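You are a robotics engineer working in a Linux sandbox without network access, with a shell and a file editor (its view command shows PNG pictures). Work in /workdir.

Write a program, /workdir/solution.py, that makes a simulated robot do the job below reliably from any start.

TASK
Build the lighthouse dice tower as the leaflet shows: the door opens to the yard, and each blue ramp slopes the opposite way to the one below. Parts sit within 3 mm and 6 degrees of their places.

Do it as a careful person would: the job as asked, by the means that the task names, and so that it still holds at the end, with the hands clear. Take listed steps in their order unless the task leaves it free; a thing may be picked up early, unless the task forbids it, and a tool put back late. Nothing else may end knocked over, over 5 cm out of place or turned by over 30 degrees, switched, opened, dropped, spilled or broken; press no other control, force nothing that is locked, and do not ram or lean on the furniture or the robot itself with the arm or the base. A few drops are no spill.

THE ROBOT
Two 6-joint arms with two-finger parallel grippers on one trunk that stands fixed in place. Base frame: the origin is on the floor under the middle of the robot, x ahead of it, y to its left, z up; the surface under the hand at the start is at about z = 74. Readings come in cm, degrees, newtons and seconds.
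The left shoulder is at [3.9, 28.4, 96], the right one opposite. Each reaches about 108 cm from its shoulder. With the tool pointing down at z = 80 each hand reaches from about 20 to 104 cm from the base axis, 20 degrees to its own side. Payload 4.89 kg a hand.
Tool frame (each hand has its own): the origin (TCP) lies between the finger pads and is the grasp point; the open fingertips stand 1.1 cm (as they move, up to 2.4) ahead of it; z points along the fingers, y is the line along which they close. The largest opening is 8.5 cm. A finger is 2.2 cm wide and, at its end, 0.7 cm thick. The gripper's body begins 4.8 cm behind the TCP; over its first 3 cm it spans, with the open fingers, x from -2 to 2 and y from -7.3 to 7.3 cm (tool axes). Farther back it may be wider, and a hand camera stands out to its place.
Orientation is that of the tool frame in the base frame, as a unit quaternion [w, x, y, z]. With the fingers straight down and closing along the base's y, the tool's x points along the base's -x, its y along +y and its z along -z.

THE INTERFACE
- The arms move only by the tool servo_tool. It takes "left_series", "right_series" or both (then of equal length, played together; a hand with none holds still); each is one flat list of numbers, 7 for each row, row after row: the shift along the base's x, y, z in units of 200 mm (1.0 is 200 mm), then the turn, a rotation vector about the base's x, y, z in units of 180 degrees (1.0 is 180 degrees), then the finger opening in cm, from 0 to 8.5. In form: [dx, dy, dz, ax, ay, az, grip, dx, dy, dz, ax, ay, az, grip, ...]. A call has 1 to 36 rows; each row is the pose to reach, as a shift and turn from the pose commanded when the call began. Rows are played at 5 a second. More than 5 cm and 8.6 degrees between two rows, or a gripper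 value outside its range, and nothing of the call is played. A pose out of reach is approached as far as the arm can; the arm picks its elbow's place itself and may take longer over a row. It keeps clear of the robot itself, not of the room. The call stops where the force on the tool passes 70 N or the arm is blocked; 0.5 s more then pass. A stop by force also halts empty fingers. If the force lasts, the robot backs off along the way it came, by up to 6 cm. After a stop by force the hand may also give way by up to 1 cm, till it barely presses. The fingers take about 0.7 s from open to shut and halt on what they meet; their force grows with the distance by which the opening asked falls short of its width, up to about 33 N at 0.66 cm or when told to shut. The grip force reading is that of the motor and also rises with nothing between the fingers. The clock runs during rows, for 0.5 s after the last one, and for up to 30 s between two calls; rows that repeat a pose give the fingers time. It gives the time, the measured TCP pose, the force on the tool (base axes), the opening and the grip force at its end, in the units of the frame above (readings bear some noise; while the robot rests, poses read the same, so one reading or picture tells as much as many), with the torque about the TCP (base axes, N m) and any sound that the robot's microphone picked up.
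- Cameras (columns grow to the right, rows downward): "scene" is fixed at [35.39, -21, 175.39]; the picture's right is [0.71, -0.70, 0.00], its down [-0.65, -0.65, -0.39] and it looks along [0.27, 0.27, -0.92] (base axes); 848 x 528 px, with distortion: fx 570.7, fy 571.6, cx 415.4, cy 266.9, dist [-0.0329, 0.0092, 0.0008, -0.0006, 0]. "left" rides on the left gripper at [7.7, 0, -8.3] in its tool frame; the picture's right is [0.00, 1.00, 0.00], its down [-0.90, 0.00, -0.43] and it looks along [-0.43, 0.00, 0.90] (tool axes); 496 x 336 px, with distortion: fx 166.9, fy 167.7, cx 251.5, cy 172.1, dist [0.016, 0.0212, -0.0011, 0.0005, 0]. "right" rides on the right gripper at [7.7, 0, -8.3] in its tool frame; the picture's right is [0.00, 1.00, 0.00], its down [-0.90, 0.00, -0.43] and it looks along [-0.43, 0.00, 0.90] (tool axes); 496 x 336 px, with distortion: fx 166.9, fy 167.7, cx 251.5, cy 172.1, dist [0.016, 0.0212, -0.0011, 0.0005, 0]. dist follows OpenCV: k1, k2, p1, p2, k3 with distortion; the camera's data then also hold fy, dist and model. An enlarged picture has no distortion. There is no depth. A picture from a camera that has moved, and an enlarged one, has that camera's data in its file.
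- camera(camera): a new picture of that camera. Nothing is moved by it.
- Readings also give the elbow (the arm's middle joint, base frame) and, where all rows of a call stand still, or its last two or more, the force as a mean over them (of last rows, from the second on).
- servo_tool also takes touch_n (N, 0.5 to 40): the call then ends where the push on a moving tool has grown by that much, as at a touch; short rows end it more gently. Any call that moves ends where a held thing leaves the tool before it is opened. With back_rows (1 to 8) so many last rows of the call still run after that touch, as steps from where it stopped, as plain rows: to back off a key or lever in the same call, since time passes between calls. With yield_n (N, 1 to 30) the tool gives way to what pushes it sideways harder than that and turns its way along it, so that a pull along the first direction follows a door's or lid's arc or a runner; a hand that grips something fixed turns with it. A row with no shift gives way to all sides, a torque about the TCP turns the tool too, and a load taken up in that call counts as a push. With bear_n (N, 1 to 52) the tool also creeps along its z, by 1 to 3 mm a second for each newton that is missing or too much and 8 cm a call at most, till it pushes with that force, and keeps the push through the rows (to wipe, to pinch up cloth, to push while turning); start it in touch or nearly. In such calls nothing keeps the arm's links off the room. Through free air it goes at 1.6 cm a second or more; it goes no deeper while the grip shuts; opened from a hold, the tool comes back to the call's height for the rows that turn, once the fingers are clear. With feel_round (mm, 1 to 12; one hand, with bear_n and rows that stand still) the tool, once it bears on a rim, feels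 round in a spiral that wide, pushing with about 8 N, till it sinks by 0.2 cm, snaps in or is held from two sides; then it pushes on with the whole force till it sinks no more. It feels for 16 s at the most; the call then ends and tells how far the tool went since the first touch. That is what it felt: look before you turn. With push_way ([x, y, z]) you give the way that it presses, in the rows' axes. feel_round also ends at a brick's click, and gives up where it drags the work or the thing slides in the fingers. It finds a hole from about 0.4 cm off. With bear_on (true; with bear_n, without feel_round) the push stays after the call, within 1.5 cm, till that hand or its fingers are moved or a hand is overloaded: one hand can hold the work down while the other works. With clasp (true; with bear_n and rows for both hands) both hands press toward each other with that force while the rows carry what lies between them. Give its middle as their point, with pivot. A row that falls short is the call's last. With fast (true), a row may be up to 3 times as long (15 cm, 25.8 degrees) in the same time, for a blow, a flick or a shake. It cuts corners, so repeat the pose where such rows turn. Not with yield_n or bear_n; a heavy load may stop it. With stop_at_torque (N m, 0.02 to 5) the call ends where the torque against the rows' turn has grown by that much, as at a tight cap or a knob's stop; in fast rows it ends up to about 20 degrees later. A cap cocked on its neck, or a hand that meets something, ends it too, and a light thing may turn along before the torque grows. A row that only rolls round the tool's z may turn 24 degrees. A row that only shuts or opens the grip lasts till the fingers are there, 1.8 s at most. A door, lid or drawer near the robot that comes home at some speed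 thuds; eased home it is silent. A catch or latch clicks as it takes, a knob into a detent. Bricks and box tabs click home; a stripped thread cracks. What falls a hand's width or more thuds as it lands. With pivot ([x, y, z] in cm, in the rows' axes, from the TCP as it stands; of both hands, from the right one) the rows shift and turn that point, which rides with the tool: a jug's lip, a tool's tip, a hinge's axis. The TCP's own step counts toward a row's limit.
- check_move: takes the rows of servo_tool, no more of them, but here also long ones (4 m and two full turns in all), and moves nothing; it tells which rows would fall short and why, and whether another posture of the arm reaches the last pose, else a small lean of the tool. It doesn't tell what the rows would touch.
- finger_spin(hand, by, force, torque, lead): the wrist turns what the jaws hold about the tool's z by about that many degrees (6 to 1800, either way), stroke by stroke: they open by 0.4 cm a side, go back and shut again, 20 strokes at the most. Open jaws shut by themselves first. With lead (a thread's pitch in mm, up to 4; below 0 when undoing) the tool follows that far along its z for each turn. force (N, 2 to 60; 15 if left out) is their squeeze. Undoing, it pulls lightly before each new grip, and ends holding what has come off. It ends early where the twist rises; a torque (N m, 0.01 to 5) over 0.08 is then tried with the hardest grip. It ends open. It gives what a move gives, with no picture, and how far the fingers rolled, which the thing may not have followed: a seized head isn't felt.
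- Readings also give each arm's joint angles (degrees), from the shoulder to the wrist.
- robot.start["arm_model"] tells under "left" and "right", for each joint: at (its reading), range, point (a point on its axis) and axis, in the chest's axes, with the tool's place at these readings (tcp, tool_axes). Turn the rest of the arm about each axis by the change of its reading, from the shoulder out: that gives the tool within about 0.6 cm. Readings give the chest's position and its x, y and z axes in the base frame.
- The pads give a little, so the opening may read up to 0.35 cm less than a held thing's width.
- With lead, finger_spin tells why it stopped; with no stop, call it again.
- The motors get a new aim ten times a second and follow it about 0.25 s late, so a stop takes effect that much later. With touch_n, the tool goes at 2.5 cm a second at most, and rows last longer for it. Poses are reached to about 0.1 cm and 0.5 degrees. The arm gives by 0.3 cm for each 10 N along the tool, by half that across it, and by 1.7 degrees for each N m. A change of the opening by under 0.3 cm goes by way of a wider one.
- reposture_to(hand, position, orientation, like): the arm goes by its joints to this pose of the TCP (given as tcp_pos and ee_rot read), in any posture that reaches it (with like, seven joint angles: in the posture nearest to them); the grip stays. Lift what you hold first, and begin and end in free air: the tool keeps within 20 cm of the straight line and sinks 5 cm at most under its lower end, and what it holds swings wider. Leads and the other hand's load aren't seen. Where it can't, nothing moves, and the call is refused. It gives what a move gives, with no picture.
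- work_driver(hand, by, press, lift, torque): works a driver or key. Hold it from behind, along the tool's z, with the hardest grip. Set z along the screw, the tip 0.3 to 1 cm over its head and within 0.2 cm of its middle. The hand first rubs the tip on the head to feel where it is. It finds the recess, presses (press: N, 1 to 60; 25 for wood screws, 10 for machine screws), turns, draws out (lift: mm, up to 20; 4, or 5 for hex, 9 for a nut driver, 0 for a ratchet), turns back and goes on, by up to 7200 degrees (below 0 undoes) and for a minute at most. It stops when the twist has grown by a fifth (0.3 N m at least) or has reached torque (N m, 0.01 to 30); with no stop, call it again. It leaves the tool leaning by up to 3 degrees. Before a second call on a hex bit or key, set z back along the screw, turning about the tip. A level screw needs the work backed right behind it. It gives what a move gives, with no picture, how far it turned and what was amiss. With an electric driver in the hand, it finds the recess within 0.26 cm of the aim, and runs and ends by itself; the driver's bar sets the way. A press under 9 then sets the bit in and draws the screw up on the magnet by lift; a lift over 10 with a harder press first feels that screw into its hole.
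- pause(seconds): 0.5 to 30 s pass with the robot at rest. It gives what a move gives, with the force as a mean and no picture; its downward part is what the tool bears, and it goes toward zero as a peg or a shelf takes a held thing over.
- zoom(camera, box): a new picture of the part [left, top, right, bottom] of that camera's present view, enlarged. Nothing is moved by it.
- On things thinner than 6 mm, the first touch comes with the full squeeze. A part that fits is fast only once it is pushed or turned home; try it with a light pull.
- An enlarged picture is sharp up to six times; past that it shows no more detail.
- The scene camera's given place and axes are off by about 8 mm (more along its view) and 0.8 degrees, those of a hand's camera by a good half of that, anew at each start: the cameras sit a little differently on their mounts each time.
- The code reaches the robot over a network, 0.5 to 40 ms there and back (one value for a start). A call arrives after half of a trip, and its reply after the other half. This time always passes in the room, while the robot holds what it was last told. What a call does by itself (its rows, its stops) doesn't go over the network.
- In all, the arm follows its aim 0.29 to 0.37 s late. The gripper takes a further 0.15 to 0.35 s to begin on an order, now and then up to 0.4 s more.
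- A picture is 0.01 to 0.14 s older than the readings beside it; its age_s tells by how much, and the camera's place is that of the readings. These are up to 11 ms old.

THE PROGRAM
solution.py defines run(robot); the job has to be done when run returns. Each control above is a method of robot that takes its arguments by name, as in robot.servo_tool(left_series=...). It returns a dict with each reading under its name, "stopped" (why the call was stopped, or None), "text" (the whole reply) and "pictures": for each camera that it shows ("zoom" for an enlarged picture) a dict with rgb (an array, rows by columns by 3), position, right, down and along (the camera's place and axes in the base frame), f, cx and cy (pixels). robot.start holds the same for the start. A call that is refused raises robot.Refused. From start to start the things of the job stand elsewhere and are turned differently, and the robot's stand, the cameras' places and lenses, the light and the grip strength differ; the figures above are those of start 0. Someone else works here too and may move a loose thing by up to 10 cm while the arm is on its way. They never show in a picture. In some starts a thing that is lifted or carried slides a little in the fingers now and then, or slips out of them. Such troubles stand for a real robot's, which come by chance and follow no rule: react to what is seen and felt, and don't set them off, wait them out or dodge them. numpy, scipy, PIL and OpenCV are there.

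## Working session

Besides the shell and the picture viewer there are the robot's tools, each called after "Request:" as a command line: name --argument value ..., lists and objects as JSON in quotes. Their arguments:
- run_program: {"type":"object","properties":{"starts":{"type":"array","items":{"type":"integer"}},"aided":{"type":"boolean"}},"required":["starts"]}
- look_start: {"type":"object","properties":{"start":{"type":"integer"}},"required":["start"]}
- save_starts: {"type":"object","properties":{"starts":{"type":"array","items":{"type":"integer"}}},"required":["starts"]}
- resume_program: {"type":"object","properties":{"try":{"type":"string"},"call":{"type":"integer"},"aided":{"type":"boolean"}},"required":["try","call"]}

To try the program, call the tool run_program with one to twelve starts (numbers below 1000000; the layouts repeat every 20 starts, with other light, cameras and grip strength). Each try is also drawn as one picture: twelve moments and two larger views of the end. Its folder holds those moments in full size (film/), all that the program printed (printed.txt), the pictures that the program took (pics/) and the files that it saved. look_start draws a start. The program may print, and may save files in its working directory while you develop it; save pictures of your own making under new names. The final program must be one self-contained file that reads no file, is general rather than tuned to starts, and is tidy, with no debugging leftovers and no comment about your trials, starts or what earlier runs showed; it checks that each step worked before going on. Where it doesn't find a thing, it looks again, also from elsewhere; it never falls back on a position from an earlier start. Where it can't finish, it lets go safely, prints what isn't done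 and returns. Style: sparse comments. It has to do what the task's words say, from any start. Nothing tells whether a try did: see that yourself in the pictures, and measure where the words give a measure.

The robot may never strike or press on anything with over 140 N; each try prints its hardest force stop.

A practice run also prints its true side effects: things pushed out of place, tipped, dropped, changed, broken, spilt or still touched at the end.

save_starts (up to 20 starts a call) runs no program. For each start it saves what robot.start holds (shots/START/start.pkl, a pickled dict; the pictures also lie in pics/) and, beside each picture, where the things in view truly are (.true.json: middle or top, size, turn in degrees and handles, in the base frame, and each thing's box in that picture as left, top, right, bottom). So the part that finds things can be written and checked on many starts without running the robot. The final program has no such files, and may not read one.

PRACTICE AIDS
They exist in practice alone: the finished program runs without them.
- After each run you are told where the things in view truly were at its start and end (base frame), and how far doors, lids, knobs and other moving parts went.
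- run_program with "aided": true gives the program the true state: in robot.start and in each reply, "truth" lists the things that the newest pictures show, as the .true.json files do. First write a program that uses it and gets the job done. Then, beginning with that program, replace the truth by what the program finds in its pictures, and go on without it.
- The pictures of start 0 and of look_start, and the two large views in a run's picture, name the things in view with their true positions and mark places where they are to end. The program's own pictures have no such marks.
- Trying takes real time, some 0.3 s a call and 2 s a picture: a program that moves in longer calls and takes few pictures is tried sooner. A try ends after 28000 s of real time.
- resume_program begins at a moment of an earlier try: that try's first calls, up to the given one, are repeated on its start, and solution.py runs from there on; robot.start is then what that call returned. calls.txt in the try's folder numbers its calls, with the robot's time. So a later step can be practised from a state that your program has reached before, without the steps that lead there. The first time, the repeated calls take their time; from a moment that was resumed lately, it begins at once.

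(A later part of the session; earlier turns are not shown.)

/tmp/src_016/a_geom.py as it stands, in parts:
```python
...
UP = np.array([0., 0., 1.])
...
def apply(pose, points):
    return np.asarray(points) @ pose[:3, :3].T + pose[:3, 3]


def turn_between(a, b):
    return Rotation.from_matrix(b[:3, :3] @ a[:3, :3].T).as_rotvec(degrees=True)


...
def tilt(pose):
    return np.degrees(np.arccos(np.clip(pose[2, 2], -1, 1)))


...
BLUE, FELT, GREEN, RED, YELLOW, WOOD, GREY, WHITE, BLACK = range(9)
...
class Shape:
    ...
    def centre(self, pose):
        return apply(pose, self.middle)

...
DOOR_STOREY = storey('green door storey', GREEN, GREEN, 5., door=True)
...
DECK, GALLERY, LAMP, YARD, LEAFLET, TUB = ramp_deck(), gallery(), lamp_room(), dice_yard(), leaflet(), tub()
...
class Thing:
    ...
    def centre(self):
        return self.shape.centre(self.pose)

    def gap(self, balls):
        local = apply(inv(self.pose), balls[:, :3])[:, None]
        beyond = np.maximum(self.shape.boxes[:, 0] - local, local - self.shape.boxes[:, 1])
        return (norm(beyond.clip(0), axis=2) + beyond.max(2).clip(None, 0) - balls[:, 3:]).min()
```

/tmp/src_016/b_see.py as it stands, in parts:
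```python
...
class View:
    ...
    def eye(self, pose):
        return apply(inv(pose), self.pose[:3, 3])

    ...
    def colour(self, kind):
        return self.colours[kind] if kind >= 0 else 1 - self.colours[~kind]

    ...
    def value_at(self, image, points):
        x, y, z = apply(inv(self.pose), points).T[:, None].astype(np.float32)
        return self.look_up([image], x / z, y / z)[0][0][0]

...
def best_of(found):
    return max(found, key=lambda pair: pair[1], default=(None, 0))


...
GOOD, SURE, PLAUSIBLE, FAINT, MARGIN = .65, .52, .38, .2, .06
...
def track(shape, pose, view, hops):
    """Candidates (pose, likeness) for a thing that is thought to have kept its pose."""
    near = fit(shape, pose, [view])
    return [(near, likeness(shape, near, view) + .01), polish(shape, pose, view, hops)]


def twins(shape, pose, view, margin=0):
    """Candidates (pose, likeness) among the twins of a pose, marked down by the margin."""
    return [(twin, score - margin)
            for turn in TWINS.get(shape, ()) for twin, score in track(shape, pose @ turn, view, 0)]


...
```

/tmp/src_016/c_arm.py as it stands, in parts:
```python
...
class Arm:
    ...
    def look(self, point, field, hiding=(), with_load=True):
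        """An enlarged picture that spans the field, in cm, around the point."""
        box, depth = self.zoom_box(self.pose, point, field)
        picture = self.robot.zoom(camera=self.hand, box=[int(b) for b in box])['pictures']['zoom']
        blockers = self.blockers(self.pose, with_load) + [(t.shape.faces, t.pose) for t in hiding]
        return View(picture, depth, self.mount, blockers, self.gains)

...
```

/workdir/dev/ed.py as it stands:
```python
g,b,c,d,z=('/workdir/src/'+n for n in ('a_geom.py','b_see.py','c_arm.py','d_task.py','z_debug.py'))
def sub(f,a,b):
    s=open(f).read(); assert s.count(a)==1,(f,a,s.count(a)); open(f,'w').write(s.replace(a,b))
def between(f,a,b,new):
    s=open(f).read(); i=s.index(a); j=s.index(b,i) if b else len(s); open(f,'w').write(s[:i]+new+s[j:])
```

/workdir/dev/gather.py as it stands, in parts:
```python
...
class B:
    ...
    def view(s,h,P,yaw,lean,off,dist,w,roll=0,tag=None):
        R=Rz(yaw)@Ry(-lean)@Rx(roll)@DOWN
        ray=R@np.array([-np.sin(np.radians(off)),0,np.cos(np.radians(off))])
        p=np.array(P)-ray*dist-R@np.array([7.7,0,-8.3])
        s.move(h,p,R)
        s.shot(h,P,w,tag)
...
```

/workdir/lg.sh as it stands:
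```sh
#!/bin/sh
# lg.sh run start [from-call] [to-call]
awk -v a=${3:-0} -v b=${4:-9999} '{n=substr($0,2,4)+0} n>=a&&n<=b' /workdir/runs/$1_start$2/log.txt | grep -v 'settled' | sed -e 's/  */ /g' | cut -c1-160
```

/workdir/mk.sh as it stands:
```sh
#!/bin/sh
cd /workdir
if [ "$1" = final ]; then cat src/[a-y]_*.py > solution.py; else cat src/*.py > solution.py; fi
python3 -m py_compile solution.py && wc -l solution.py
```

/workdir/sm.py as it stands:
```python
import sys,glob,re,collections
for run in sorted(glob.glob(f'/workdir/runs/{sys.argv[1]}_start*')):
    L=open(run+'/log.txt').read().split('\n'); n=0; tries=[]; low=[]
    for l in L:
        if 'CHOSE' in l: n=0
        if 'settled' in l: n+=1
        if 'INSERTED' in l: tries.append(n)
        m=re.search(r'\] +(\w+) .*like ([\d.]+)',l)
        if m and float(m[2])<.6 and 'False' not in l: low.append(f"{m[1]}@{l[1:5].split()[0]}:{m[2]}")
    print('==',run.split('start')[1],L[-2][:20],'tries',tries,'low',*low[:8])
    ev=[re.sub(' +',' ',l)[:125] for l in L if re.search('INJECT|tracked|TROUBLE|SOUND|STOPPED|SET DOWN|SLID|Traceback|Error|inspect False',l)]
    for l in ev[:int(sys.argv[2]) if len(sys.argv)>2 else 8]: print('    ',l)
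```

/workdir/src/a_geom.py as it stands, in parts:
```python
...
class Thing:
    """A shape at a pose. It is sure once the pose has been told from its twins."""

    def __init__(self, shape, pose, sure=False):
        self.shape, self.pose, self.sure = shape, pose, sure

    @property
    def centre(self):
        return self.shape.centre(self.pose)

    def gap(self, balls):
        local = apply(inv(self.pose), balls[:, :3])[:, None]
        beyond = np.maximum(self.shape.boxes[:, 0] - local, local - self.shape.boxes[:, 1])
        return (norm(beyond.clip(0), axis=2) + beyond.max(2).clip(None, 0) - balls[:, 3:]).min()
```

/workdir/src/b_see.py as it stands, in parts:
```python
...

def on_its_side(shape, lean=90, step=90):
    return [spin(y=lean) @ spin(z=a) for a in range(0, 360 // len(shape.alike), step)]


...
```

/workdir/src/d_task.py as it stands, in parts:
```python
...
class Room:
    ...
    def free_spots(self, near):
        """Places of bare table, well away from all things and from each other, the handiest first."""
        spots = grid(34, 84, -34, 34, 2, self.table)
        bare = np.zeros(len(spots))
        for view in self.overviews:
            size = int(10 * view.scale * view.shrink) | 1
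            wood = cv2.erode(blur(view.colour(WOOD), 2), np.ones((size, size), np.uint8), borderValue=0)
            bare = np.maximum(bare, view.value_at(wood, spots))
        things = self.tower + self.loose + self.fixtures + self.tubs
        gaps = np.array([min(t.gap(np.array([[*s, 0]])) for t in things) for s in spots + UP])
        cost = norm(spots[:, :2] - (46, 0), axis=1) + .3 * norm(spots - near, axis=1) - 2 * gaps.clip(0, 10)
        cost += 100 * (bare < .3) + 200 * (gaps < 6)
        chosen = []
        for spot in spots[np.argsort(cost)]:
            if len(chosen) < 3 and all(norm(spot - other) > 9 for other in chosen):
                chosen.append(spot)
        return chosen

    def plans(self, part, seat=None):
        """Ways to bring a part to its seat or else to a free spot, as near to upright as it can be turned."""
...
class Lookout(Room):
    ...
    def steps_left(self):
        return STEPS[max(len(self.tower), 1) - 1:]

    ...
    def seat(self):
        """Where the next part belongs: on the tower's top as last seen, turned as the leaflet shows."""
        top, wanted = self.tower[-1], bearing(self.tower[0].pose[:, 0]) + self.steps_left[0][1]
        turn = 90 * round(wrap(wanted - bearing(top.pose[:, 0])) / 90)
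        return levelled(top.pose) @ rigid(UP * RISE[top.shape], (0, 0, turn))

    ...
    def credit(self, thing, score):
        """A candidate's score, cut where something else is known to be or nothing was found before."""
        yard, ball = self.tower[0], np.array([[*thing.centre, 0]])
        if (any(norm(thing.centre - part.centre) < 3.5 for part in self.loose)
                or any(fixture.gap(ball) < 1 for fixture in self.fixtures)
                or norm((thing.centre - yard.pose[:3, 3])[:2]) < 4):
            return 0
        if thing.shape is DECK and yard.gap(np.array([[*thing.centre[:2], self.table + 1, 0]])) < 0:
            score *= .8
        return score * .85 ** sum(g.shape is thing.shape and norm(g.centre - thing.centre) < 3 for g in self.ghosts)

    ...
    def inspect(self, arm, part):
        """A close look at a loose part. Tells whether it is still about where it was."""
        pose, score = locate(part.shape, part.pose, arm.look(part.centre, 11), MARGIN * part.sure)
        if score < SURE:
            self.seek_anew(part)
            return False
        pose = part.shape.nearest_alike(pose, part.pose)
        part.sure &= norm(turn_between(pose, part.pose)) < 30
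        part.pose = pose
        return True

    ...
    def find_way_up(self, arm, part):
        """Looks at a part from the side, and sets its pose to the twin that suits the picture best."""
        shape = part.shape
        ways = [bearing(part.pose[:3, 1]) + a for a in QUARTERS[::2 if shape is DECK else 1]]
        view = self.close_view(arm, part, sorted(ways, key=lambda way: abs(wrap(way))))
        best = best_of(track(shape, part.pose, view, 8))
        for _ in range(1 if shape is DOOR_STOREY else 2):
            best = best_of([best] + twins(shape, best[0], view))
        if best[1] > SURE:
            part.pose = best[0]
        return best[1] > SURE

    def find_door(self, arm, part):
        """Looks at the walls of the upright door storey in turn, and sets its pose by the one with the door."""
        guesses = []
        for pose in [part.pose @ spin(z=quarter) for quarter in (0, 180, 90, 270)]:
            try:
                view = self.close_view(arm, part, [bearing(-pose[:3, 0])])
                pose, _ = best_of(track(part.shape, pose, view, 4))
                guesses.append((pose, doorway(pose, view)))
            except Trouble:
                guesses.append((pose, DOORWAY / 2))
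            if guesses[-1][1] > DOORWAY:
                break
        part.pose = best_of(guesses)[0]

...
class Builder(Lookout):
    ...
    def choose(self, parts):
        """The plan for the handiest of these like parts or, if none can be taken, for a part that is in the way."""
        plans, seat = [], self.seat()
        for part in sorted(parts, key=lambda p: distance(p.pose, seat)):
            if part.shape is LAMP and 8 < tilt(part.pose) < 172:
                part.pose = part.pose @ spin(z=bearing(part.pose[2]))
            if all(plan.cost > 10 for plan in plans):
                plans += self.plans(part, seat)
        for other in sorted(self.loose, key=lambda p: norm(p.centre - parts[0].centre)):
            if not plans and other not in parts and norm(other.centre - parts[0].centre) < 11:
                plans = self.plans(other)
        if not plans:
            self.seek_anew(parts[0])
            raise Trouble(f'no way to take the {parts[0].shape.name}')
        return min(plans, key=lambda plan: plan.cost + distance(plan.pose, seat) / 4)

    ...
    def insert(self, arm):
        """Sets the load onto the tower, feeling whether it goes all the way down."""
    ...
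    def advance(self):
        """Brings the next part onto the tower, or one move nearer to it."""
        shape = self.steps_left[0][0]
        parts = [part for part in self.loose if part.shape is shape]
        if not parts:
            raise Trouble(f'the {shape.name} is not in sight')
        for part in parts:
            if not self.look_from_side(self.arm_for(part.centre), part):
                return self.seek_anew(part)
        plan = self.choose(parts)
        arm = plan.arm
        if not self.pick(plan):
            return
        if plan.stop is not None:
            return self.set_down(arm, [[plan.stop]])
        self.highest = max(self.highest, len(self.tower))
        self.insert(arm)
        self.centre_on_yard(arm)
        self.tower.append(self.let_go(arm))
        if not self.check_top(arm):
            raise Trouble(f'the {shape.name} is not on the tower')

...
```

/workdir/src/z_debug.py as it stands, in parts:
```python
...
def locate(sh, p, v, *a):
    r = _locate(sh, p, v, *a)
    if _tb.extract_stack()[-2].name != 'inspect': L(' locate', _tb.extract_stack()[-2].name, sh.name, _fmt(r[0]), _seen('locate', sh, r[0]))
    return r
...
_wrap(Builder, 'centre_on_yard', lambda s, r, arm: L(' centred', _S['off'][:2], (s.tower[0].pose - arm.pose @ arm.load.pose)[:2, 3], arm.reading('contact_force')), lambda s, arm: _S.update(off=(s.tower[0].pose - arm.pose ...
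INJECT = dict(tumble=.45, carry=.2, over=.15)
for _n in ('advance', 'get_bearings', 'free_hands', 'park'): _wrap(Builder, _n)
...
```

View /tmp/m.png

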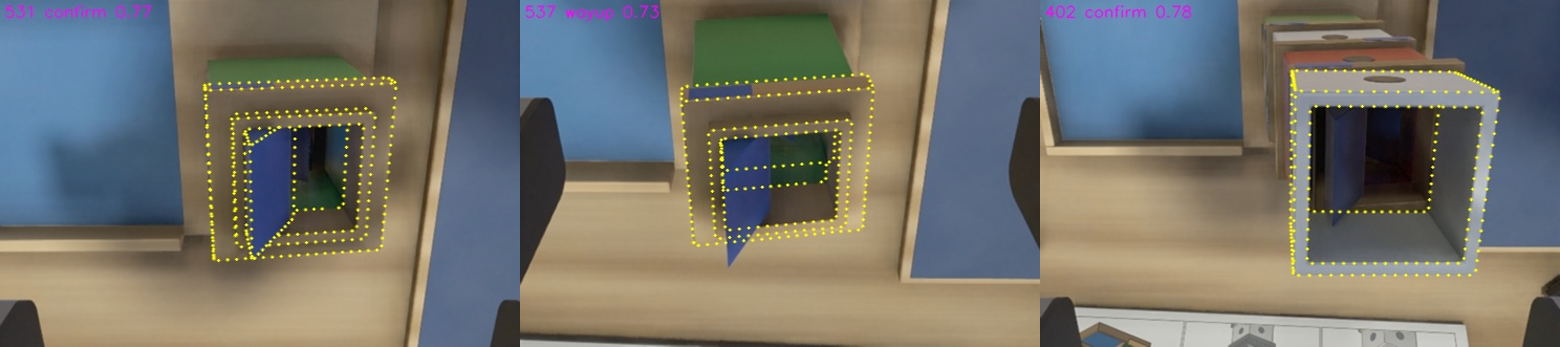

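```bash
cd /workdir && python3 - <<'E'
import sys; sys.path.insert(0,'/workdir/dev')
from ed import *
sub(g,'''    """A shape at a pose. It is sure once the pose has been told from its twins."""

    def __init__(self, shape, pose, sure=False):
        self.shape, self.pose, self.sure = shape, pose, sure
''','''    """A shape at a pose. It is sure once the pose has been told from its twins."""

    def __init__(self, shape, pose):
        self.shape, self.pose, self.sure, self.revisions = shape, pose, False, 0
''')
s=open(g).read()
s+='''
    def gap_to(self, point):
        return self.gap(np.array([[*point, 0]]))
'''
open(g,'w').write(s)
sub(b,'''def on_its_side(''','''def ramp_tip(pose, view):
    """How blue it is where the tip of an upright deck's ramp stands out over the far rim."""
    points = [(-1.6, -1.5 * np.sign(view.eye(pose)[1]), z) for z in (2.4, 2.6, 2.8)]
    return view.value_at(view.colour(BLUE), apply(pose, points)).mean() * (tilt(pose) < 90)


def on_its_side(''')
sub(d,"min(t.gap(np.array([[*s, 0]])) for t in things)","min(t.gap_to(s) for t in things)")
sub(d,"""        yard, ball = self.tower[0], np.array([[*thing.centre, 0]])
""","""        yard = self.tower[0]
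""")
sub(d,"fixture.gap(ball) < 1","fixture.gap_to(thing.centre) < 1")
sub(d,"yard.gap(np.array([[*thing.centre[:2], self.table + 1, 0]])) < 0","yard.gap_to((*thing.centre[:2], self.table + 1)) < 0")
sub(d,"""        pose, score = locate(part.shape, part.pose, arm.look(part.centre, 11), MARGIN * part.sure)
""","""        margin = MARGIN * (part.sure + part.revisions / 2)
        pose, score = locate(part.shape, part.pose, arm.look(part.centre, 11), margin)
""")
sub(d,"""        part.sure &= norm(turn_between(pose, part.pose)) < 30
""","""        if norm(turn_between(pose, part.pose)) > 30:
            part.sure, part.revisions = False, part.revisions + 1
""")
between(d,"        best = best_of(track(shape, part.pose, view, 8))","    def find_door",'''        found = track(shape, part.pose, view, 8)
        for _ in range(1 if shape is DOOR_STOREY else 2):
            found += twins(shape, best_of(found)[0], view)
        if best_of(found)[1] < SURE:
            return False
        part.pose = best_of((pose, score + .1 * (shape is DECK and ramp_tip(pose, view))) for pose, score in found)[0]
        return True

''')
sub(d,"""                plans += self.plans(part, seat)
""","""                plans += self.plans(part, seat if part.shape is self.steps_left[0][0] else None)
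""")
sub(d,"""        parts = [part for part in self.loose if part.shape is shape]
        if not parts:""","""        in_the_way = [part for part in self.loose if part.gap_to(apply(self.seat(), UP * 3)) < 2.5]
        parts = in_the_way[:1] or [part for part in self.loose if part.shape is shape]
        if not parts:""")
sub(z,"INJECT = dict(tumble=.45, carry=.2, over=.15)","INJECT = {}")
E
grep -n "Thing(.*, .*, " src/*.py | head; ./mk.sh; awk 'length>120{print FILENAME": "FNR": "length}' src/[a-d]*.py
```

```text
src/d_task.py:264:        self.tubs = [Thing(TUB, pose) for pose, rating in found if rating > .3]
src/d_task.py:301:        found = [(Thing(shape, grounded(shape, pose, view, self.table)),
src/d_task.py:325:                if score > SURE + MARGIN and self.credit(Thing(thing.shape, pose), score):
src/d_task.py:492:            self.tower.append(Thing(top.shape, placed(levelled(pose), (*pose[:2, 3], seat[2, 3]))))
src/d_task.py:518:        self.tower = [Thing(YARD, levelled(fit(YARD, pose, views, spread=(3, 3, .01, .01, .01, 20))))]
src/d_task.py:566:        arm.load, arm.span = Thing(part.shape, inv(arm.pose) @ part.pose), hold.width
1668 solution.py
src/b_see.py: 113: 121
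```

```bash
cd /workdir && python3 - <<'E'
import sys; sys.path.insert(0,'/workdir/dev')
from ed import *
between(b,"        (x, y, z), (dx, dy, dz), (sx, sy, sz) = ","        x, y, sx, sy =",'''        rows = local.transpose(1, 0, 2).reshape(-1, 4)
        (x, y, z), (dx, dy, dz), (sx, sy, sz) = ((rows @ a).reshape(3, len(local), -1)
                                                 for a in (points, tangents, spots))
''')
E
./mk.sh
```

```text
1669 solution.py
```

Request:
run_program --starts '[222,226,221,228,227,239,224,237,230,233,235,236]'

```text
start 222: the program ran to its end; ended at 488 s after 271 calls; force stops 0; side effects: none; picture: runs/018_start222/film.png
truly, at the start (base frame, cm): green door storey middle [53.5, -7.8, 77.4], turned -105.0 degrees; ramp deck middle [51.1, 41.0, 76.5], turned 67.0 degrees; white storey middle [50.4, 25.6, 76.9], turned 180.0 degrees; ramp deck middle [46.1, -24.1, 76.1], turned -165.0 degrees; red storey middle [62.6, 29.9, 76.9], turned -168.0 degrees; ramp deck middle [43.3, 1.9, 75.6], turned 108.0 degrees; white storey middle [54.8, -18.0, 76.9], turned 174.0 degrees; black gallery middle [68.5, 5.7, 75.3], turned 2.0 degrees; yellow lamp room middle [84.0, -24.0, 76.6], turned -165.0 degrees; yellow t-shirt middle [65.6, -43.4, 77.6]; purple parts board middle [59.3, -19.0, 74.4], turned -90.0 degrees; blue parts board middle [59.3, 33.0, 74.4], turned -90.0 degrees; blue wash tub middle [64.8, -43.8, 76.2], turned 90.0 degrees; dice yard middle [56.8, 7.0, 75.9], turned -90.0 degrees; red t-shirt middle [64.0, 57.4, 77.6]
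truly, at the end (base frame, cm): green door storey middle [56.8, 12.5, 77.9], turned -90.0 degrees; ramp deck middle [56.7, 12.5, 86.3], turned -89.0 degrees; white storey middle [56.7, 12.5, 83.2], turned -179.0 degrees; ramp deck middle [56.7, 12.5, 91.1], turned 91.0 degrees; red storey middle [56.7, 12.5, 87.9], turned -179.0 degrees; ramp deck middle [56.8, 12.5, 81.5], turned 91.0 degrees; white storey middle [56.7, 12.5, 92.7], turned -179.0 degrees; black gallery middle [56.8, 12.5, 95.5], turned -179.0 degrees; yellow lamp room middle [56.8, 12.5, 97.6], turned -100.0 degrees; red t-shirt middle [64.0, 57.4, 77.6]; yellow t-shirt middle [65.6, -43.4, 77.6]; blue wash tub middle [64.8, -43.8, 76.2], turned 90.0 degrees; white wash tub middle [64.8, 57.8, 76.2], turned 90.0 degrees; blue parts board middle [59.3, 33.0, 74.4], turned -90.0 degrees

start 226: the program ran to its end; ended at 685 s after 341 calls; force stops 0; side effects: none; picture: runs/018_start226/film.png
truly, at the start (base frame, cm): green door storey middle [59.3, -12.6, 77.4], turned 168.0 degrees; ramp deck middle [77.9, 34.1, 76.1], turned -22.0 degrees; white storey middle [51.3, 34.6, 76.5], turned 9.0 degrees; ramp deck middle [46.3, -10.3, 75.6], turned 27.0 degrees; red storey middle [61.5, 32.7, 76.9], turned 143.0 degrees; ramp deck middle [62.8, -29.7, 76.5], turned 131.0 degrees; white storey middle [44.3, -30.4, 76.0], turned 164.0 degrees; black gallery middle [73.4, 1.4, 75.3], turned -143.0 degrees; yellow lamp room middle [78.8, -33.2, 76.3], turned 93.0 degrees; blue parts board middle [64.3, 28.0, 74.4], turned -90.0 degrees; purple parts board middle [64.3, -24.0, 74.4], turned -90.0 degrees; yellow t-shirt middle [70.6, -48.4, 77.6]; dice yard middle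 [61.8, 2.0, 75.9], turned -90.0 degrees; blue wash tub middle [69.8, -48.8, 76.2], turned 90.0 degrees; lighthouse leaflet middle [91.4, 1.9, 87.3], turned -92.0 degrees; red t-shirt middle [69.0, 52.4, 77.6]
truly, at the end (base frame, cm): green door storey middle [61.8, 7.5, 77.9], turned -90.0 degrees; ramp deck middle [61.7, 7.5, 86.3], turned -90.0 degrees; white storey middle [61.7, 7.5, 83.2], turned 0.0 degrees; ramp deck middle [61.7, 7.5, 81.5], turned 90.0 degrees; red storey middle [61.7, 7.5, 87.9], turned 180.0 degrees; ramp deck middle [61.7, 7.5, 91.1], turned 89.0 degrees; white storey middle [61.8, 7.5, 92.7], turned 179.0 degrees; black gallery middle [61.8, 7.5, 95.5], turned 179.0 degrees; yellow lamp room middle [61.8, 7.5, 97.6], turned 140.0 degrees; red t-shirt middle [69.0, 52.4, 77.6]; yellow t-shirt middle [70.5, -48.6, 77.6]; blue wash tub middle [69.8, -49.0, 76.2], turned 89.0 degrees; white wash tub middle [69.8, 52.8, 76.2], turned 90.0 degrees

start 221: the program ran to its end; ended at 510 s after 286 calls; force stops 0; side effects: none; picture: runs/018_start221/film.png
truly, at the start (base frame, cm): green door storey middle [51.4, -15.9, 77.4], turned 121.0 degrees; ramp deck middle [75.3, 38.6, 75.6], turned -178.0 degrees; white storey middle [69.5, 17.0, 76.0], turned 75.0 degrees; ramp deck middle [43.3, -8.1, 75.6], turned -3.0 degrees; red storey middle [49.5, 34.1, 76.9], turned -86.0 degrees; ramp deck middle [75.2, -15.7, 75.6], turned -104.0 degrees; white storey middle [64.8, -3.0, 76.9], turned -84.0 degrees; black gallery middle [64.2, 29.4, 76.2], turned 14.0 degrees; yellow lamp room middle [67.7, 6.3, 76.6], turned -152.0 degrees; blue parts board middle [59.3, 38.0, 74.4], turned -90.0 degrees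; dice yard middle [56.8, 12.0, 75.9], turned -90.0 degrees; lighthouse leaflet middle [84.3, 12.0, 87.3], turned -90.0 degrees; purple parts board middle [59.3, -14.0, 74.4], turned -90.0 degrees; red t-shirt middle [64.0, 62.4, 77.6]; yellow t-shirt middle [65.6, -38.4, 77.6]; white wash tub middle [64.8, 62.8, 76.2], turned 90.0 degrees
truly, at the end (base frame, cm): green door storey middle [56.8, 17.5, 77.9], turned -90.0 degrees; ramp deck middle [56.8, 17.5, 81.5], turned 90.0 degrees; white storey middle [56.7, 17.5, 83.2], turned 90.0 degrees; ramp deck middle [56.7, 17.4, 86.3], turned -90.0 degrees; red storey middle [56.8, 17.5, 87.9], turned -90.0 degrees; ramp deck middle [56.7, 17.5, 91.1], turned 90.0 degrees; white storey middle [56.8, 17.4, 92.7], turned 0.0 degrees; black gallery middle [56.8, 17.4, 95.5], turned 0.0 degrees; yellow lamp room middle [56.8, 17.4, 97.6], turned -149.0 degrees; red t-shirt middle [64.0, 62.4, 77.6]; blue parts board middle [59.3, 38.0, 74.4], turned -90.0 degrees; yellow t-shirt middle [65.6, -38.4, 77.6]; blue wash tub middle [64.8, -38.8, 76.2], turned 90.0 degrees; white wash tub middle [64.8, 62.8, 76.2], turned 90.0 degrees

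start 228: the program ran to its end; ended at 498 s after 285 calls; force stops 0; side effects: none; picture: runs/018_start228/film.png
truly, at the start (base frame, cm): green door storey middle [66.0, -38.1, 77.4], turned 0.0 degrees; ramp deck middle [47.7, -16.1, 75.6], turned 162.0 degrees; white storey middle [64.5, 30.4, 76.9], turned 103.0 degrees; ramp deck middle [82.4, -29.6, 75.6], turned -87.0 degrees; red storey middle [53.5, 28.6, 76.9], turned 61.0 degrees; ramp deck middle [41.8, -33.1, 75.6], turned -4.0 degrees; white storey middle [67.8, -18.6, 76.9], turned 29.0 degrees; black gallery middle [73.8, 21.3, 76.2], turned 95.0 degrees; yellow lamp room middle [74.1, 3.8, 76.6], turned -75.0 degrees; purple parts board middle [64.3, -29.0, 74.4], turned -90.0 degrees; blue parts board middle [64.3, 23.0, 74.4], turned -90.0 degrees; dice yard middle [61.8, -3.0, 75.9], turned -90.0 degrees; red t-shirt middle [69.0, 47.4, 77.6]; white wash tub middle [69.8, 47.8, 76.2], turned 90.0 degrees; yellow t-shirt middle [70.6, -53.4, 77.6]; lighthouse leaflet middle [91.2, 1.6, 87.3], turned -88.0 degrees
truly, at the end (base frame, cm): green door storey middle [61.8, 2.5, 77.9], turned -90.0 degrees; ramp deck middle [61.8, 2.5, 81.5], turned 90.0 degrees; white storey middle [61.7, 2.5, 92.7], turned 90.0 degrees; ramp deck middle [61.8, 2.5, 86.3], turned -90.0 degrees; red storey middle [61.7, 2.5, 87.9], turned 90.0 degrees; ramp deck middle [61.7, 2.5, 91.1], turned 90.0 degrees; white storey middle [61.8, 2.5, 83.2], turned 90.0 degrees; black gallery middle [61.7, 2.6, 95.5], turned 90.0 degrees; yellow lamp room middle [61.8, 2.6, 97.6], turned -94.0 degrees; red t-shirt middle [69.0, 47.4, 77.6]; yellow t-shirt middle [70.6, -53.4, 77.6]; white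 wash tub middle [69.8, 47.8, 76.2], turned 90.0 degrees; blue wash tub middle [69.8, -53.8, 76.2], turned 90.0 degrees

start 227: the program ran to its end; ended at 566 s after 314 calls; force stops 0; side effects: none; picture: runs/018_start227/film.png
truly, at the start (base frame, cm): green door storey middle [60.9, -6.4, 77.4], turned 178.0 degrees; ramp deck middle [44.7, 40.5, 75.6], turned 78.0 degrees; white storey middle [50.9, 11.8, 76.0], turned -171.0 degrees; ramp deck middle [55.5, -15.9, 76.1], turned -112.0 degrees; red storey middle [77.6, 15.1, 76.0], turned 171.0 degrees; ramp deck middle [78.1, -20.5, 76.5], turned -12.0 degrees; white storey middle [67.6, -17.3, 76.9], turned 158.0 degrees; black gallery middle [69.1, 39.3, 76.2], turned 141.0 degrees; yellow lamp room middle [76.4, -3.1, 77.5], turned -143.0 degrees; blue parts board middle [68.3, 37.0, 74.4], turned -91.0 degrees; purple parts board middle [69.3, -14.0, 74.4], turned -90.0 degrees; dice yard middle [66.8, 12.0, 75.9], turned -90.0 degrees; yellow t-shirt middle [75.6, -38.4, 77.6]; red t-shirt middle [74.0, 62.4, 77.6]; blue wash tub middle [74.8, -38.8, 76.2], turned 90.0 degrees; white wash tub middle [74.8, 62.8, 76.2], turned 90.0 degrees
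truly, at the end (base frame, cm): green door storey middle [66.8, 17.5, 77.9], turned -90.0 degrees; ramp deck middle [66.8, 17.5, 81.5], turned 90.0 degrees; white storey middle [66.8, 17.5, 83.2], turned 180.0 degrees; ramp deck middle [66.8, 17.5, 86.3], turned -90.0 degrees; red storey middle [66.7, 17.5, 87.9], turned -90.0 degrees; ramp deck middle [66.7, 17.5, 91.1], turned 89.0 degrees; white storey middle [66.7, 17.5, 92.7], turned 180.0 degrees; black gallery middle [66.7, 17.5, 95.5], turned 90.0 degrees; yellow lamp room middle [66.8, 17.5, 97.6], turned -106.0 degrees; blue parts board middle [68.3, 37.0, 74.4], turned -91.0 degrees

start 239: the program ran to its end; ended at 550 s after 336 calls; force stops 0; side effects: none; picture: runs/018_start239/film.png
truly, at the start (base frame, cm): green door storey middle [49.9, -17.5, 76.5], turned -79.0 degrees; ramp deck middle [78.4, 2.0, 75.6], turned -61.0 degrees; white storey middle [60.0, 32.5, 76.9], turned 24.0 degrees; ramp deck middle [78.6, -9.5, 76.2], turned 148.0 degrees; red storey middle [47.8, 17.7, 76.0], turned -142.0 degrees; ramp deck middle [54.0, -28.0, 75.6], turned -65.0 degrees; white storey middle [51.1, -1.5, 76.0], turned -21.0 degrees; black gallery middle [67.1, 22.3, 76.2], turned -62.0 degrees; yellow lamp room middle [72.4, -32.1, 77.5], turned 104.0 degrees; blue parts board middle [69.3, 28.0, 74.4], turned -90.0 degrees; purple parts board middle [69.3, -24.0, 74.4], turned -90.0 degrees; dice yard middle [66.8, 2.0, 75.9], turned -90.0 degrees; red t-shirt middle [74.0, 52.4, 77.6]; white wash tub middle [74.8, 52.8, 76.2], turned 90.0 degrees
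truly, at the end (base frame, cm): green door storey middle [66.7, 7.4, 77.9], turned -90.0 degrees; ramp deck middle [66.7, 7.4, 81.5], turned 90.0 degrees; white storey middle [66.8, 7.5, 92.7], turned 1.0 degrees; ramp deck middle [66.7, 7.4, 86.3], turned -89.0 degrees; red storey middle [66.8, 7.4, 87.9], turned -179.0 degrees; ramp deck middle [66.7, 7.4, 91.1], turned 91.0 degrees; white storey middle [66.7, 7.4, 83.2], turned 0.0 degrees; black gallery middle [66.7, 7.5, 95.5], turned -89.0 degrees; yellow lamp room middle [66.7, 7.5, 97.6], turned -172.0 degrees; red t-shirt middle [74.0, 52.4, 77.6]

start 224: the program ran to its end; ended at 565 s after 313 calls; force stops 0; side effects: none; picture: runs/018_start224/film.png
truly, at the start (base frame, cm): green door storey middle [53.8, -13.9, 77.4], turned -109.0 degrees; ramp deck middle [73.1, 3.0, 75.6], turned 158.0 degrees; white storey middle [70.3, 19.8, 76.9], turned 177.0 degrees; ramp deck middle [60.8, -22.3, 76.5], turned 110.0 degrees; red storey middle [62.2, 27.3, 76.9], turned 104.0 degrees; ramp deck middle [75.9, -29.9, 76.4], turned -110.0 degrees; white storey middle [54.2, -30.2, 76.9], turned -4.0 degrees; black gallery middle [77.6, 36.1, 75.8], turned -80.0 degrees; yellow lamp room middle [72.0, -16.3, 77.5], turned -56.0 degrees; blue parts board middle [64.3, 28.0, 74.4], turned -90.0 degrees; dice yard middle [61.8, 2.0, 75.9], turned -90.0 degrees; purple parts board middle [64.3, -24.0, 74.4], turned -90.0 degrees; lighthouse leaflet middle [89.7, 7.0, 87.3], turned -87.0 degrees; yellow t-shirt middle [70.6, -48.4, 77.6]; blue wash tub middle [69.8, -48.8, 76.2], turned 90.0 degrees; red t-shirt middle [69.0, 52.4, 77.6]
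truly, at the end (base frame, cm): green door storey middle [61.8, 7.5, 77.9], turned -90.0 degrees; ramp deck middle [61.8, 7.5, 81.5], turned 89.0 degrees; white storey middle [61.8, 7.5, 83.2], turned 179.0 degrees; ramp deck middle [61.8, 7.5, 86.3], turned -91.0 degrees; red storey middle [61.8, 7.5, 87.9], turned 89.0 degrees; ramp deck middle [61.8, 7.5, 91.1], turned 89.0 degrees; white storey middle [61.8, 7.5, 92.7], turned -1.0 degrees; black gallery middle [61.8, 7.4, 95.5], turned -1.0 degrees; yellow lamp room middle [61.9, 7.5, 97.6], turned -1.0 degrees; red t-shirt middle [69.0, 52.4, 77.6]; yellow t-shirt middle [70.6, -48.4, 77.6]; white wash tub middle [69.8, 52.8, 76.2], turned 90.0 degrees; blue wash tub middle [69.8, -48.8, 76.2], turned 90.0 degrees

start 237: the program ran to its end; ended at 495 s after 286 calls; force stops 0; side effects: none; picture: runs/018_start237/film.png
truly, at the start (base frame, cm): green door storey middle [82.9, -6.4, 76.5], turned -90.0 degrees; ramp deck middle [94.5, 27.5, 75.6], turned -49.0 degrees; white storey middle [78.5, 29.3, 76.9], turned 61.0 degrees; ramp deck middle [79.6, -19.2, 76.5], turned -128.0 degrees; red storey middle [66.8, 26.8, 76.9], turned -15.0 degrees; ramp deck middle [98.0, -32.4, 75.6], turned 5.0 degrees; white storey middle [68.8, -37.8, 76.9], turned -90.0 degrees; black gallery middle [82.2, 8.6, 75.9], turned -170.0 degrees; yellow lamp room middle [67.2, -18.0, 77.5], turned 77.0 degrees; blue parts board middle [74.3, 23.0, 74.4], turned -90.0 degrees; purple parts board middle [74.3, -29.0, 74.4], turned -90.0 degrees; red t-shirt middle [79.0, 47.4, 77.6]; white wash tub middle [79.8, 47.8, 76.2], turned 90.0 degrees; yellow t-shirt middle [80.6, -53.4, 77.6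]; blue wash tub middle [79.8, -53.8, 76.2], turned 90.0 degrees; dice yard middle [71.8, -3.0, 75.9], turned -90.0 degrees
truly, at the end (base frame, cm): green door storey middle [71.8, 2.6, 77.9], turned -90.0 degrees; ramp deck middle [71.7, 2.6, 86.3], turned -90.0 degrees; white storey middle [71.8, 2.6, 83.2], turned 90.0 degrees; ramp deck middle [71.8, 2.6, 81.5], turned 90.0 degrees; red storey middle [71.8, 2.5, 87.9], turned 0.0 degrees; ramp deck middle [71.8, 2.5, 91.1], turned 91.0 degrees; white storey middle [71.7, 2.5, 92.7], turned 1.0 degrees; black gallery middle [71.8, 2.6, 95.5], turned 1.0 degrees; yellow lamp room middle [71.8, 2.6, 97.6], turned 126.0 degrees

start 230: the program ran to its end; ended at 539 s after 304 calls; force stops 0; side effects: none; picture: runs/018_start230/film.png
truly, at the start (base frame, cm): green door storey middle [51.0, -32.8, 77.0], turned -115.0 degrees; ramp deck middle [43.4, 26.4, 75.6], turned -14.0 degrees; white storey middle [58.4, 30.6, 76.9], turned -43.0 degrees; ramp deck middle [82.7, -28.4, 75.6], turned 65.0 degrees; red storey middle [59.7, 18.3, 76.9], turned 96.0 degrees; ramp deck middle [76.8, -2.3, 75.6], turned -2.0 degrees; white storey middle [60.7, -24.6, 76.9], turned -116.0 degrees; black gallery middle [72.9, 32.0, 76.2], turned 81.0 degrees; yellow lamp room middle [47.3, -11.5, 76.6], turned -93.0 degrees; purple parts board middle [64.3, -24.0, 74.4], turned -90.0 degrees; blue parts board middle [64.3, 28.0, 74.4], turned -90.0 degrees; yellow t-shirt middle [70.6, -48.4, 77.6]; red t-shirt middle [69.0, 52.4, 77.6]; blue wash tub middle [69.8, -48.8, 76.2], turned 90.0 degrees; white wash tub middle [69.8, 52.8, 76.2], turned 90.0 degrees; dice yard middle [61.8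, 2.0, 75.9], turned -90.0 degrees
truly, at the end (base frame, cm): green door storey middle [61.8, 7.5, 77.9], turned -90.0 degrees; ramp deck middle [61.8, 7.5, 86.3], turned -90.0 degrees; white storey middle [61.7, 7.5, 83.2], turned -90.0 degrees; ramp deck middle [61.7, 7.4, 91.1], turned 90.0 degrees; red storey middle [61.7, 7.4, 87.9], turned -180.0 degrees; ramp deck middle [61.8, 7.5, 81.5], turned 90.0 degrees; white storey middle [61.8, 7.4, 92.7], turned -90.0 degrees; black gallery middle [61.8, 7.5, 95.5], turned 90.0 degrees; yellow lamp room middle [61.8, 7.5, 97.6], turned -45.0 degrees; red t-shirt middle [69.0, 52.4, 77.6]; yellow t-shirt middle [70.6, -48.4, 77.6]; white wash tub middle [69.8, 52.8, 76.2], turned 90.0 degrees; blue wash tub middle [69.8, -48.8, 76.2], turned 90.0 degrees

start 233: the program ran to its end; ended at 488 s after 270 calls; force stops 0; side effects: none; picture: runs/018_start233/film.png
truly, at the start (base frame, cm): green door storey middle [84.9, 14.4, 76.5], turned -133.0 degrees; ramp deck middle [63.5, 27.8, 76.5], turned -146.0 degrees; white storey middle [76.8, 46.7, 76.9], turned 37.0 degrees; ramp deck middle [59.4, 13.3, 75.6], turned 172.0 degrees; red storey middle [65.4, 41.8, 76.9], turned 10.0 degrees; ramp deck middle [77.2, -14.7, 76.5], turned -47.0 degrees; white storey middle [52.7, -19.8, 76.0], turned 69.0 degrees; black gallery middle [73.1, 32.9, 76.2], turned -144.0 degrees; yellow lamp room middle [77.1, -4.9, 77.5], turned 167.0 degrees; blue parts board middle [74.3, 38.0, 74.4], turned -90.0 degrees; purple parts board middle [74.3, -14.0, 74.4], turned -90.0 degrees; dice yard middle [71.8, 12.0, 75.9], turned -90.0 degrees; red t-shirt middle [79.0, 62.4, 77.6]
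truly, at the end (base frame, cm): green door storey middle [71.8, 17.5, 77.9], turned -90.0 degrees; ramp deck middle [71.7, 17.5, 81.5], turned 90.0 degrees; white storey middle [71.7, 17.5, 83.2], turned 90.0 degrees; ramp deck middle [71.8, 17.4, 86.3], turned -90.0 degrees; red storey middle [71.7, 17.5, 87.9], turned -1.0 degrees; ramp deck middle [71.8, 17.5, 91.1], turned 89.0 degrees; white storey middle [71.8, 17.5, 92.7], turned 89.0 degrees; black gallery middle [71.8, 17.5, 95.5], turned 179.0 degrees; yellow lamp room middle [71.8, 17.5, 97.6], turned -158.0 degrees

start 235: the program ran to its end; ended at 533 s after 291 calls; force stops 0; side effects: none; picture: runs/018_start235/film.png
truly, at the start (base frame, cm): green door storey middle [50.5, -2.7, 76.5], turned 46.0 degrees; ramp deck middle [45.5, 28.4, 75.6], turned -123.0 degrees; white storey middle [70.7, 37.2, 76.9], turned 82.0 degrees; ramp deck middle [40.9, -26.5, 75.6], turned -64.0 degrees; red storey middle [61.0, 31.0, 76.9], turned 94.0 degrees; ramp deck middle [72.7, -25.6, 76.5], turned -169.0 degrees; white storey middle [58.8, -32.8, 76.9], turned -90.0 degrees; black gallery middle [74.0, -2.7, 75.3], turned -31.0 degrees; yellow lamp room middle [74.2, -16.1, 77.5], turned 74.0 degrees; blue parts board middle [64.3, 28.0, 74.4], turned -90.0 degrees; purple parts board middle [64.3, -24.0, 74.4], turned -90.0 degrees; red t-shirt middle [69.0, 52.4, 77.6]; dice yard middle [61.8, 2.0, 75.9], turned -90.0 degrees; white wash tub middle [69.8, 52.8, 76.2], turned 90.0 degrees; lighthouse leaflet middle [90.7, -2.1, 87.3], turned -89.0 degrees; yellow t-shirt middle [70.6, -48.4, 77.6]
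truly, at the end (base frame, cm): green door storey middle [61.8, 7.5, 77.9], turned -90.0 degrees; ramp deck middle [61.8, 7.5, 81.5], turned 90.0 degrees; white storey middle [61.8, 7.5, 83.2], turned 0.0 degrees; ramp deck middle [61.8, 7.5, 91.1], turned 90.0 degrees; red storey middle [61.8, 7.5, 87.9], turned 90.0 degrees; ramp deck middle [61.8, 7.5, 86.3], turned -90.0 degrees; white storey middle [61.8, 7.5, 92.7], turned 0.0 degrees; black gallery middle [61.8, 7.5, 95.5], turned -90.0 degrees; yellow lamp room middle [61.8, 7.5, 97.6], turned 102.0 degrees; red t-shirt middle [69.0, 52.4, 77.6]; yellow t-shirt middle [70.6, -48.4, 77.6]; blue wash tub middle [69.8, -48.8, 76.2], turned 90.0 degrees; white wash tub middle [69.8, 52.8, 76.2], turned 90.0 degrees

start 236: the program ran to its end; ended at 522 s after 311 calls; force stops 0; side effects: none; picture: runs/018_start236/film.png
truly, at the start (base frame, cm): green door storey middle [56.2, -31.8, 77.4], turned -142.0 degrees; ramp deck middle [48.0, 6.4, 75.6], turned 128.0 degrees; white storey middle [76.0, 29.8, 76.8], turned 99.0 degrees; ramp deck middle [58.8, -24.0, 76.5], turned -90.0 degrees; red storey middle [61.0, 34.0, 76.9], turned -23.0 degrees; ramp deck middle [70.6, -31.8, 76.5], turned 66.0 degrees; white storey middle [47.7, -16.0, 76.0], turned 0.0 degrees; black gallery middle [49.0, 16.9, 75.3], turned -136.0 degrees; yellow lamp room middle [65.2, -14.5, 77.5], turned -40.0 degrees; yellow t-shirt middle [70.6, -48.4, 77.6]; purple parts board middle [64.3, -24.0, 74.4], turned -90.0 degrees; blue parts board middle [64.3, 28.0, 74.4], turned -90.0 degrees; blue wash tub middle [69.8, -48.8, 76.2], turned 90.0 degrees; dice yard middle [61.8, 2.0, 75.9],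 turned -90.0 degrees; red t-shirt middle [69.0, 52.4, 77.6]; lighthouse leaflet middle [90.6, -1.6, 87.3], turned -88.0 degrees
truly, at the end (base frame, cm): green door storey middle [61.8, 7.6, 77.9], turned -90.0 degrees; ramp deck middle [61.7, 7.6, 81.5], turned 90.0 degrees; white storey middle [61.7, 7.6, 83.2], turned 90.0 degrees; ramp deck middle [61.7, 7.5, 86.3], turned -90.0 degrees; red storey middle [61.7, 7.5, 87.9], turned 0.0 degrees; ramp deck middle [61.8, 7.5, 91.1], turned 90.0 degrees; white storey middle [61.8, 7.6, 92.7], turned 0.0 degrees; black gallery middle [61.8, 7.5, 95.5], turned 180.0 degrees; yellow lamp room middle [61.8, 7.5, 97.6], turned -26.0 degrees; red t-shirt middle [69.0, 52.4, 77.6]; yellow t-shirt middle [70.6, -48.4, 77.6]; blue wash tub middle [69.8, -48.8, 76.2], turned 90.0 degrees; white wash tub middle [69.8, 52.8, 76.2], turned 90.0 degrees
```

```bash
cd /workdir && python3 sm.py 018 8 | cut -c1-150; ./lg.sh 018 226 | grep -E 'CHOSE|touch|SET' | tail -22 | cut -c1-130
```

```text
== 221 [286  510.3    91] E tries [3, 1, 1, 1, 1, 1, 1, 1, 2] low
== 222 [271  488.1    97] E tries [1, 1, 1, 1, 1, 1, 1, 1, 1] low
== 224 [313  564.8   121] E tries [1, 1, 1, 1, 1, 1, 1, 1, 1] low locate@259:0.41
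     [ 93 175.9 47] inhand SLID [-0.046, 0.01, 0.971] [-0.06 0.01 -2.62] yaw -179.9 tilt 3.6 5.81 like 0.75 
     [226 398.1 79] inhand SLID [0.018, 0.111, 1.803] [-0.02 0.11 -3.8 ] yaw -90.1 tilt 0.0 5.21 like 0.74 
     [256 453.3 89] STOPPED stopped in row 17 (left hand): the held thing left the tool; the commanded pose is now the measured on
     [256 453.3 89] TROUBLE in play Trouble('the black gallery slipped out')
     [265 474.1 102] tracked black gallery [71.88 22.73 74.95] yaw -7.0 tilt 0.2
== 226 [341  684.5   178] E tries [1, 1, 1, 1, 1, 2, 1, 1, 1] low locate@138:0.47 locate@212:0.50
     [135 254.9 62] STOPPED stopped in row 8 (left hand): the held thing left the tool; the commanded pose is now the measured one
     [135 254.9 62] TROUBLE in play Trouble('the ramp deck slipped out')
     [144 279.2 84] tracked ramp deck [77.41 29.96 74.41] yaw 92.9 tilt 11.9
     [208 407.3 106] STOPPED stopped in row 14 (right hand): the held thing left the tool; the commanded pose is now the measured 
     [208 407.3 106] TROUBLE in play Trouble('the ramp deck slipped out')
     [219 440.9 130] tracked ramp deck [ 64.85 -11.17 75.59] yaw 131.8 tilt 20.4
     [317 637.7 170] SET DOWN [45.99 -2.48 75.69] yaw 90.1 tilt 78.9
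== 227 [314  565.6   123] E tries [1, 1, 2, 2, 1, 1, 1, 1, 1] low
     [ 93 176.9 48] inhand SLID [0.108, -0.015, 1.168] [-0.11 -0.02 -2.82] yaw 90.0 tilt 0.1 5.8 like 0.80 
     [145 261.0 64] STOPPED stopped in row 7 (left hand): the held thing left the tool; the commanded pose is now the measured one
     [145 261.0 64] TROUBLE in play Trouble('the ramp deck slipped out')
     [153 280.2 71] tracked ramp deck [ 54.6 -15.64 73.88] yaw -98.7 tilt 0.4
     [245 450.7 102] inhand SLID [0.008, -0.023, 1.868] [ 0.01 -0.03 -3.87] yaw -89.9 tilt 0.5 5.21 like 0.75 
     [271 495.4 110] inhand SLID [0.009, 0.014, 1.809] [-0.02 0.02 -3.11] yaw -89.9 tilt 0.4 6.03 like 0.77 
     [295 538.7 121] inhand SLID [0.026, 0.048, 1.959] [-0.05 0.06 -4.56] yaw -89.9 tilt 0.5 4.96 like 0.79 
== 228 [285  498.1    96] E tries [1, 1, 1, 1, 1, 1, 2, 1, 1] low
== 230 [304  538.8   115] E tries [2, 1, 1, 1, 2, 1, 2, 1, 1] low wayup@46:0.54
     [ 52 105.7 47] tracked green door storey [ 51.39 -32.68 74.47] yaw -115.4 tilt 9.3
     [ 52 105.7 48] inspect False [ 52.02 -33.16 77.9 ] yaw 169.4 tilt 129.1 like 0.18 
== 233 [270  487.7   100] E tries [2, 1, 1, 1, 2, 1, 1, 1, 1] low
== 235 [291  533.4    95] E tries [2, 1, 1, 1, 1, 1, 1, 1, 1] low
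== 236 [311  522.0    98] E tries [1, 2, 3, 1, 2, 1, 1, 1, 1] low
== 237 [286  494.8    90] E tries [1, 1, 1, 1, 1, 1, 1, 1, 1] low
== 239 [336  550.3   106] E tries [1, 5, 1, 1, 1, 1, 1, 2, 1] low
     [ 91 172.2 47] inhand SLID [0.11, 0.002, 0.892] [-0.07 0.01 -2.54] yaw 90.0 tilt 1.4 5.8 like 0.75 
     [156 253.7 56] inhand SLID [-0.06, -0.002, 1.783] [ 0.04 0. -3.78] yaw -89.9 tilt 0.7 5.17 like 0.72 
     [256 425.8 86] inhand SLID [0.004, -0.05, 1.954] [ 0.01 -0.06 -3.95] yaw -90.1 tilt 0.4 5.19 like 0.71 
     [285 471.5 94] inhand SLID [-0.118, 0.001, 1.513] [ 0.1 0. -2.81] yaw -90.0 tilt 0.8 6.0 like 0.81 
     [301 488.9 96] inhand SLID [-0.047, 0.019, 1.962] [ 0.08 0.02 -3.26] yaw -90.0 tilt 1.4 6.0 like 0.79 
[ 83 157.2 45] CHOSE ramp deck [ 46.33 -10.34 74.08] yaw 27.6 tilt 2.0 left 5.8 0 3 False
[101 189.9 48] touch at [61.86 7.48 81.96] short 0.38 [-0.3, -0.4, 0.1]
[104 194.0 51] CHOSE white storey [51.53 35.14 74.88] yaw 11.4 tilt 14.5 left 5.2 0 4 False
[122 226.4 54] touch at [61.85 7.45 84.47] short 0.31 [0.3, 0.4, 0.1]
[126 231.7 56] CHOSE ramp deck [77.63 34.02 74.43] yaw -21.5 tilt 10.7 left 5.8 0 4 False
[146 291.1 87] CHOSE ramp deck [77.4 29.92 74.43] yaw 93.0 tilt 12.1 left 5.8 0 5 False
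[168 336.8 96] touch at [61.66 7.43 87.05] short 0.42 [0.1, -0.3, 0.8]
[172 342.0 100] CHOSE red storey [61.66 32.71 74.72] yaw -36.6 tilt 0.6 left 5.2 0 3 False
[194 378.5 102] touch at [61.7 7.51 89.68] short 0.51 [0.0, -0.2, -0.7]
[198 383.9 104] CHOSE ramp deck [ 62.79 -29.7 74.94] yaw 131.0 tilt 0.3 right 5.8 0 3 False
[221 453.8 135] CHOSE ramp deck [ 64.91 -11.14 75.55] yaw 131.7 tilt 20.8 right 5.8 0 8 False
[239 492.9 144] touch at [62.07 7.56 92.38] short 0.75 [-0.3, -0.9, 0.1]
[249 505.7 145] touch at [62.01 7.51 91.98] short 0.34 [-0.1, 0.9, 1.3]
[253 510.9 150] CHOSE white storey [ 44.28 -30.53 74.07] yaw -16.2 tilt 1.8 right 5.2 0 3 False
[275 552.1 153] touch at [61.83 7.54 94.08] short 0.33 [-1.5, -0.1, 0.3]
[278 556.2 157] CHOSE black gallery [73.44 1.41 74.01] yaw 37.4 tilt 0.7 right 6 0 3 False
[300 596.0 161] touch at [61.83 7.53 96.58] short 0.48 [-0.1, -0.5, 0.3]
[304 601.4 166] CHOSE lamp room [ 76.22 -33.33 75.71] yaw 2.2 tilt 78.6 right 5.2 -75 45 [46. -2.55 75.72] yaw 90.0 tilt 79.0
[315 633.6 170] touch at [45.94 2.14 77.55] short 1.14 [0.1, 0.1, 1.1]
[317 637.7 170] SET DOWN [45.99 -2.48 75.69] yaw 90.1 tilt 78.9
[317 637.7 172] CHOSE lamp room [45.99 -2.48 75.69] yaw 90.1 tilt 78.9 right 5.2 -30 10 False
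[336 674.8 177] touch at [ 61.53 7.28 100.65] short 0.38 [-0.7, -0.2, -0.1]
```

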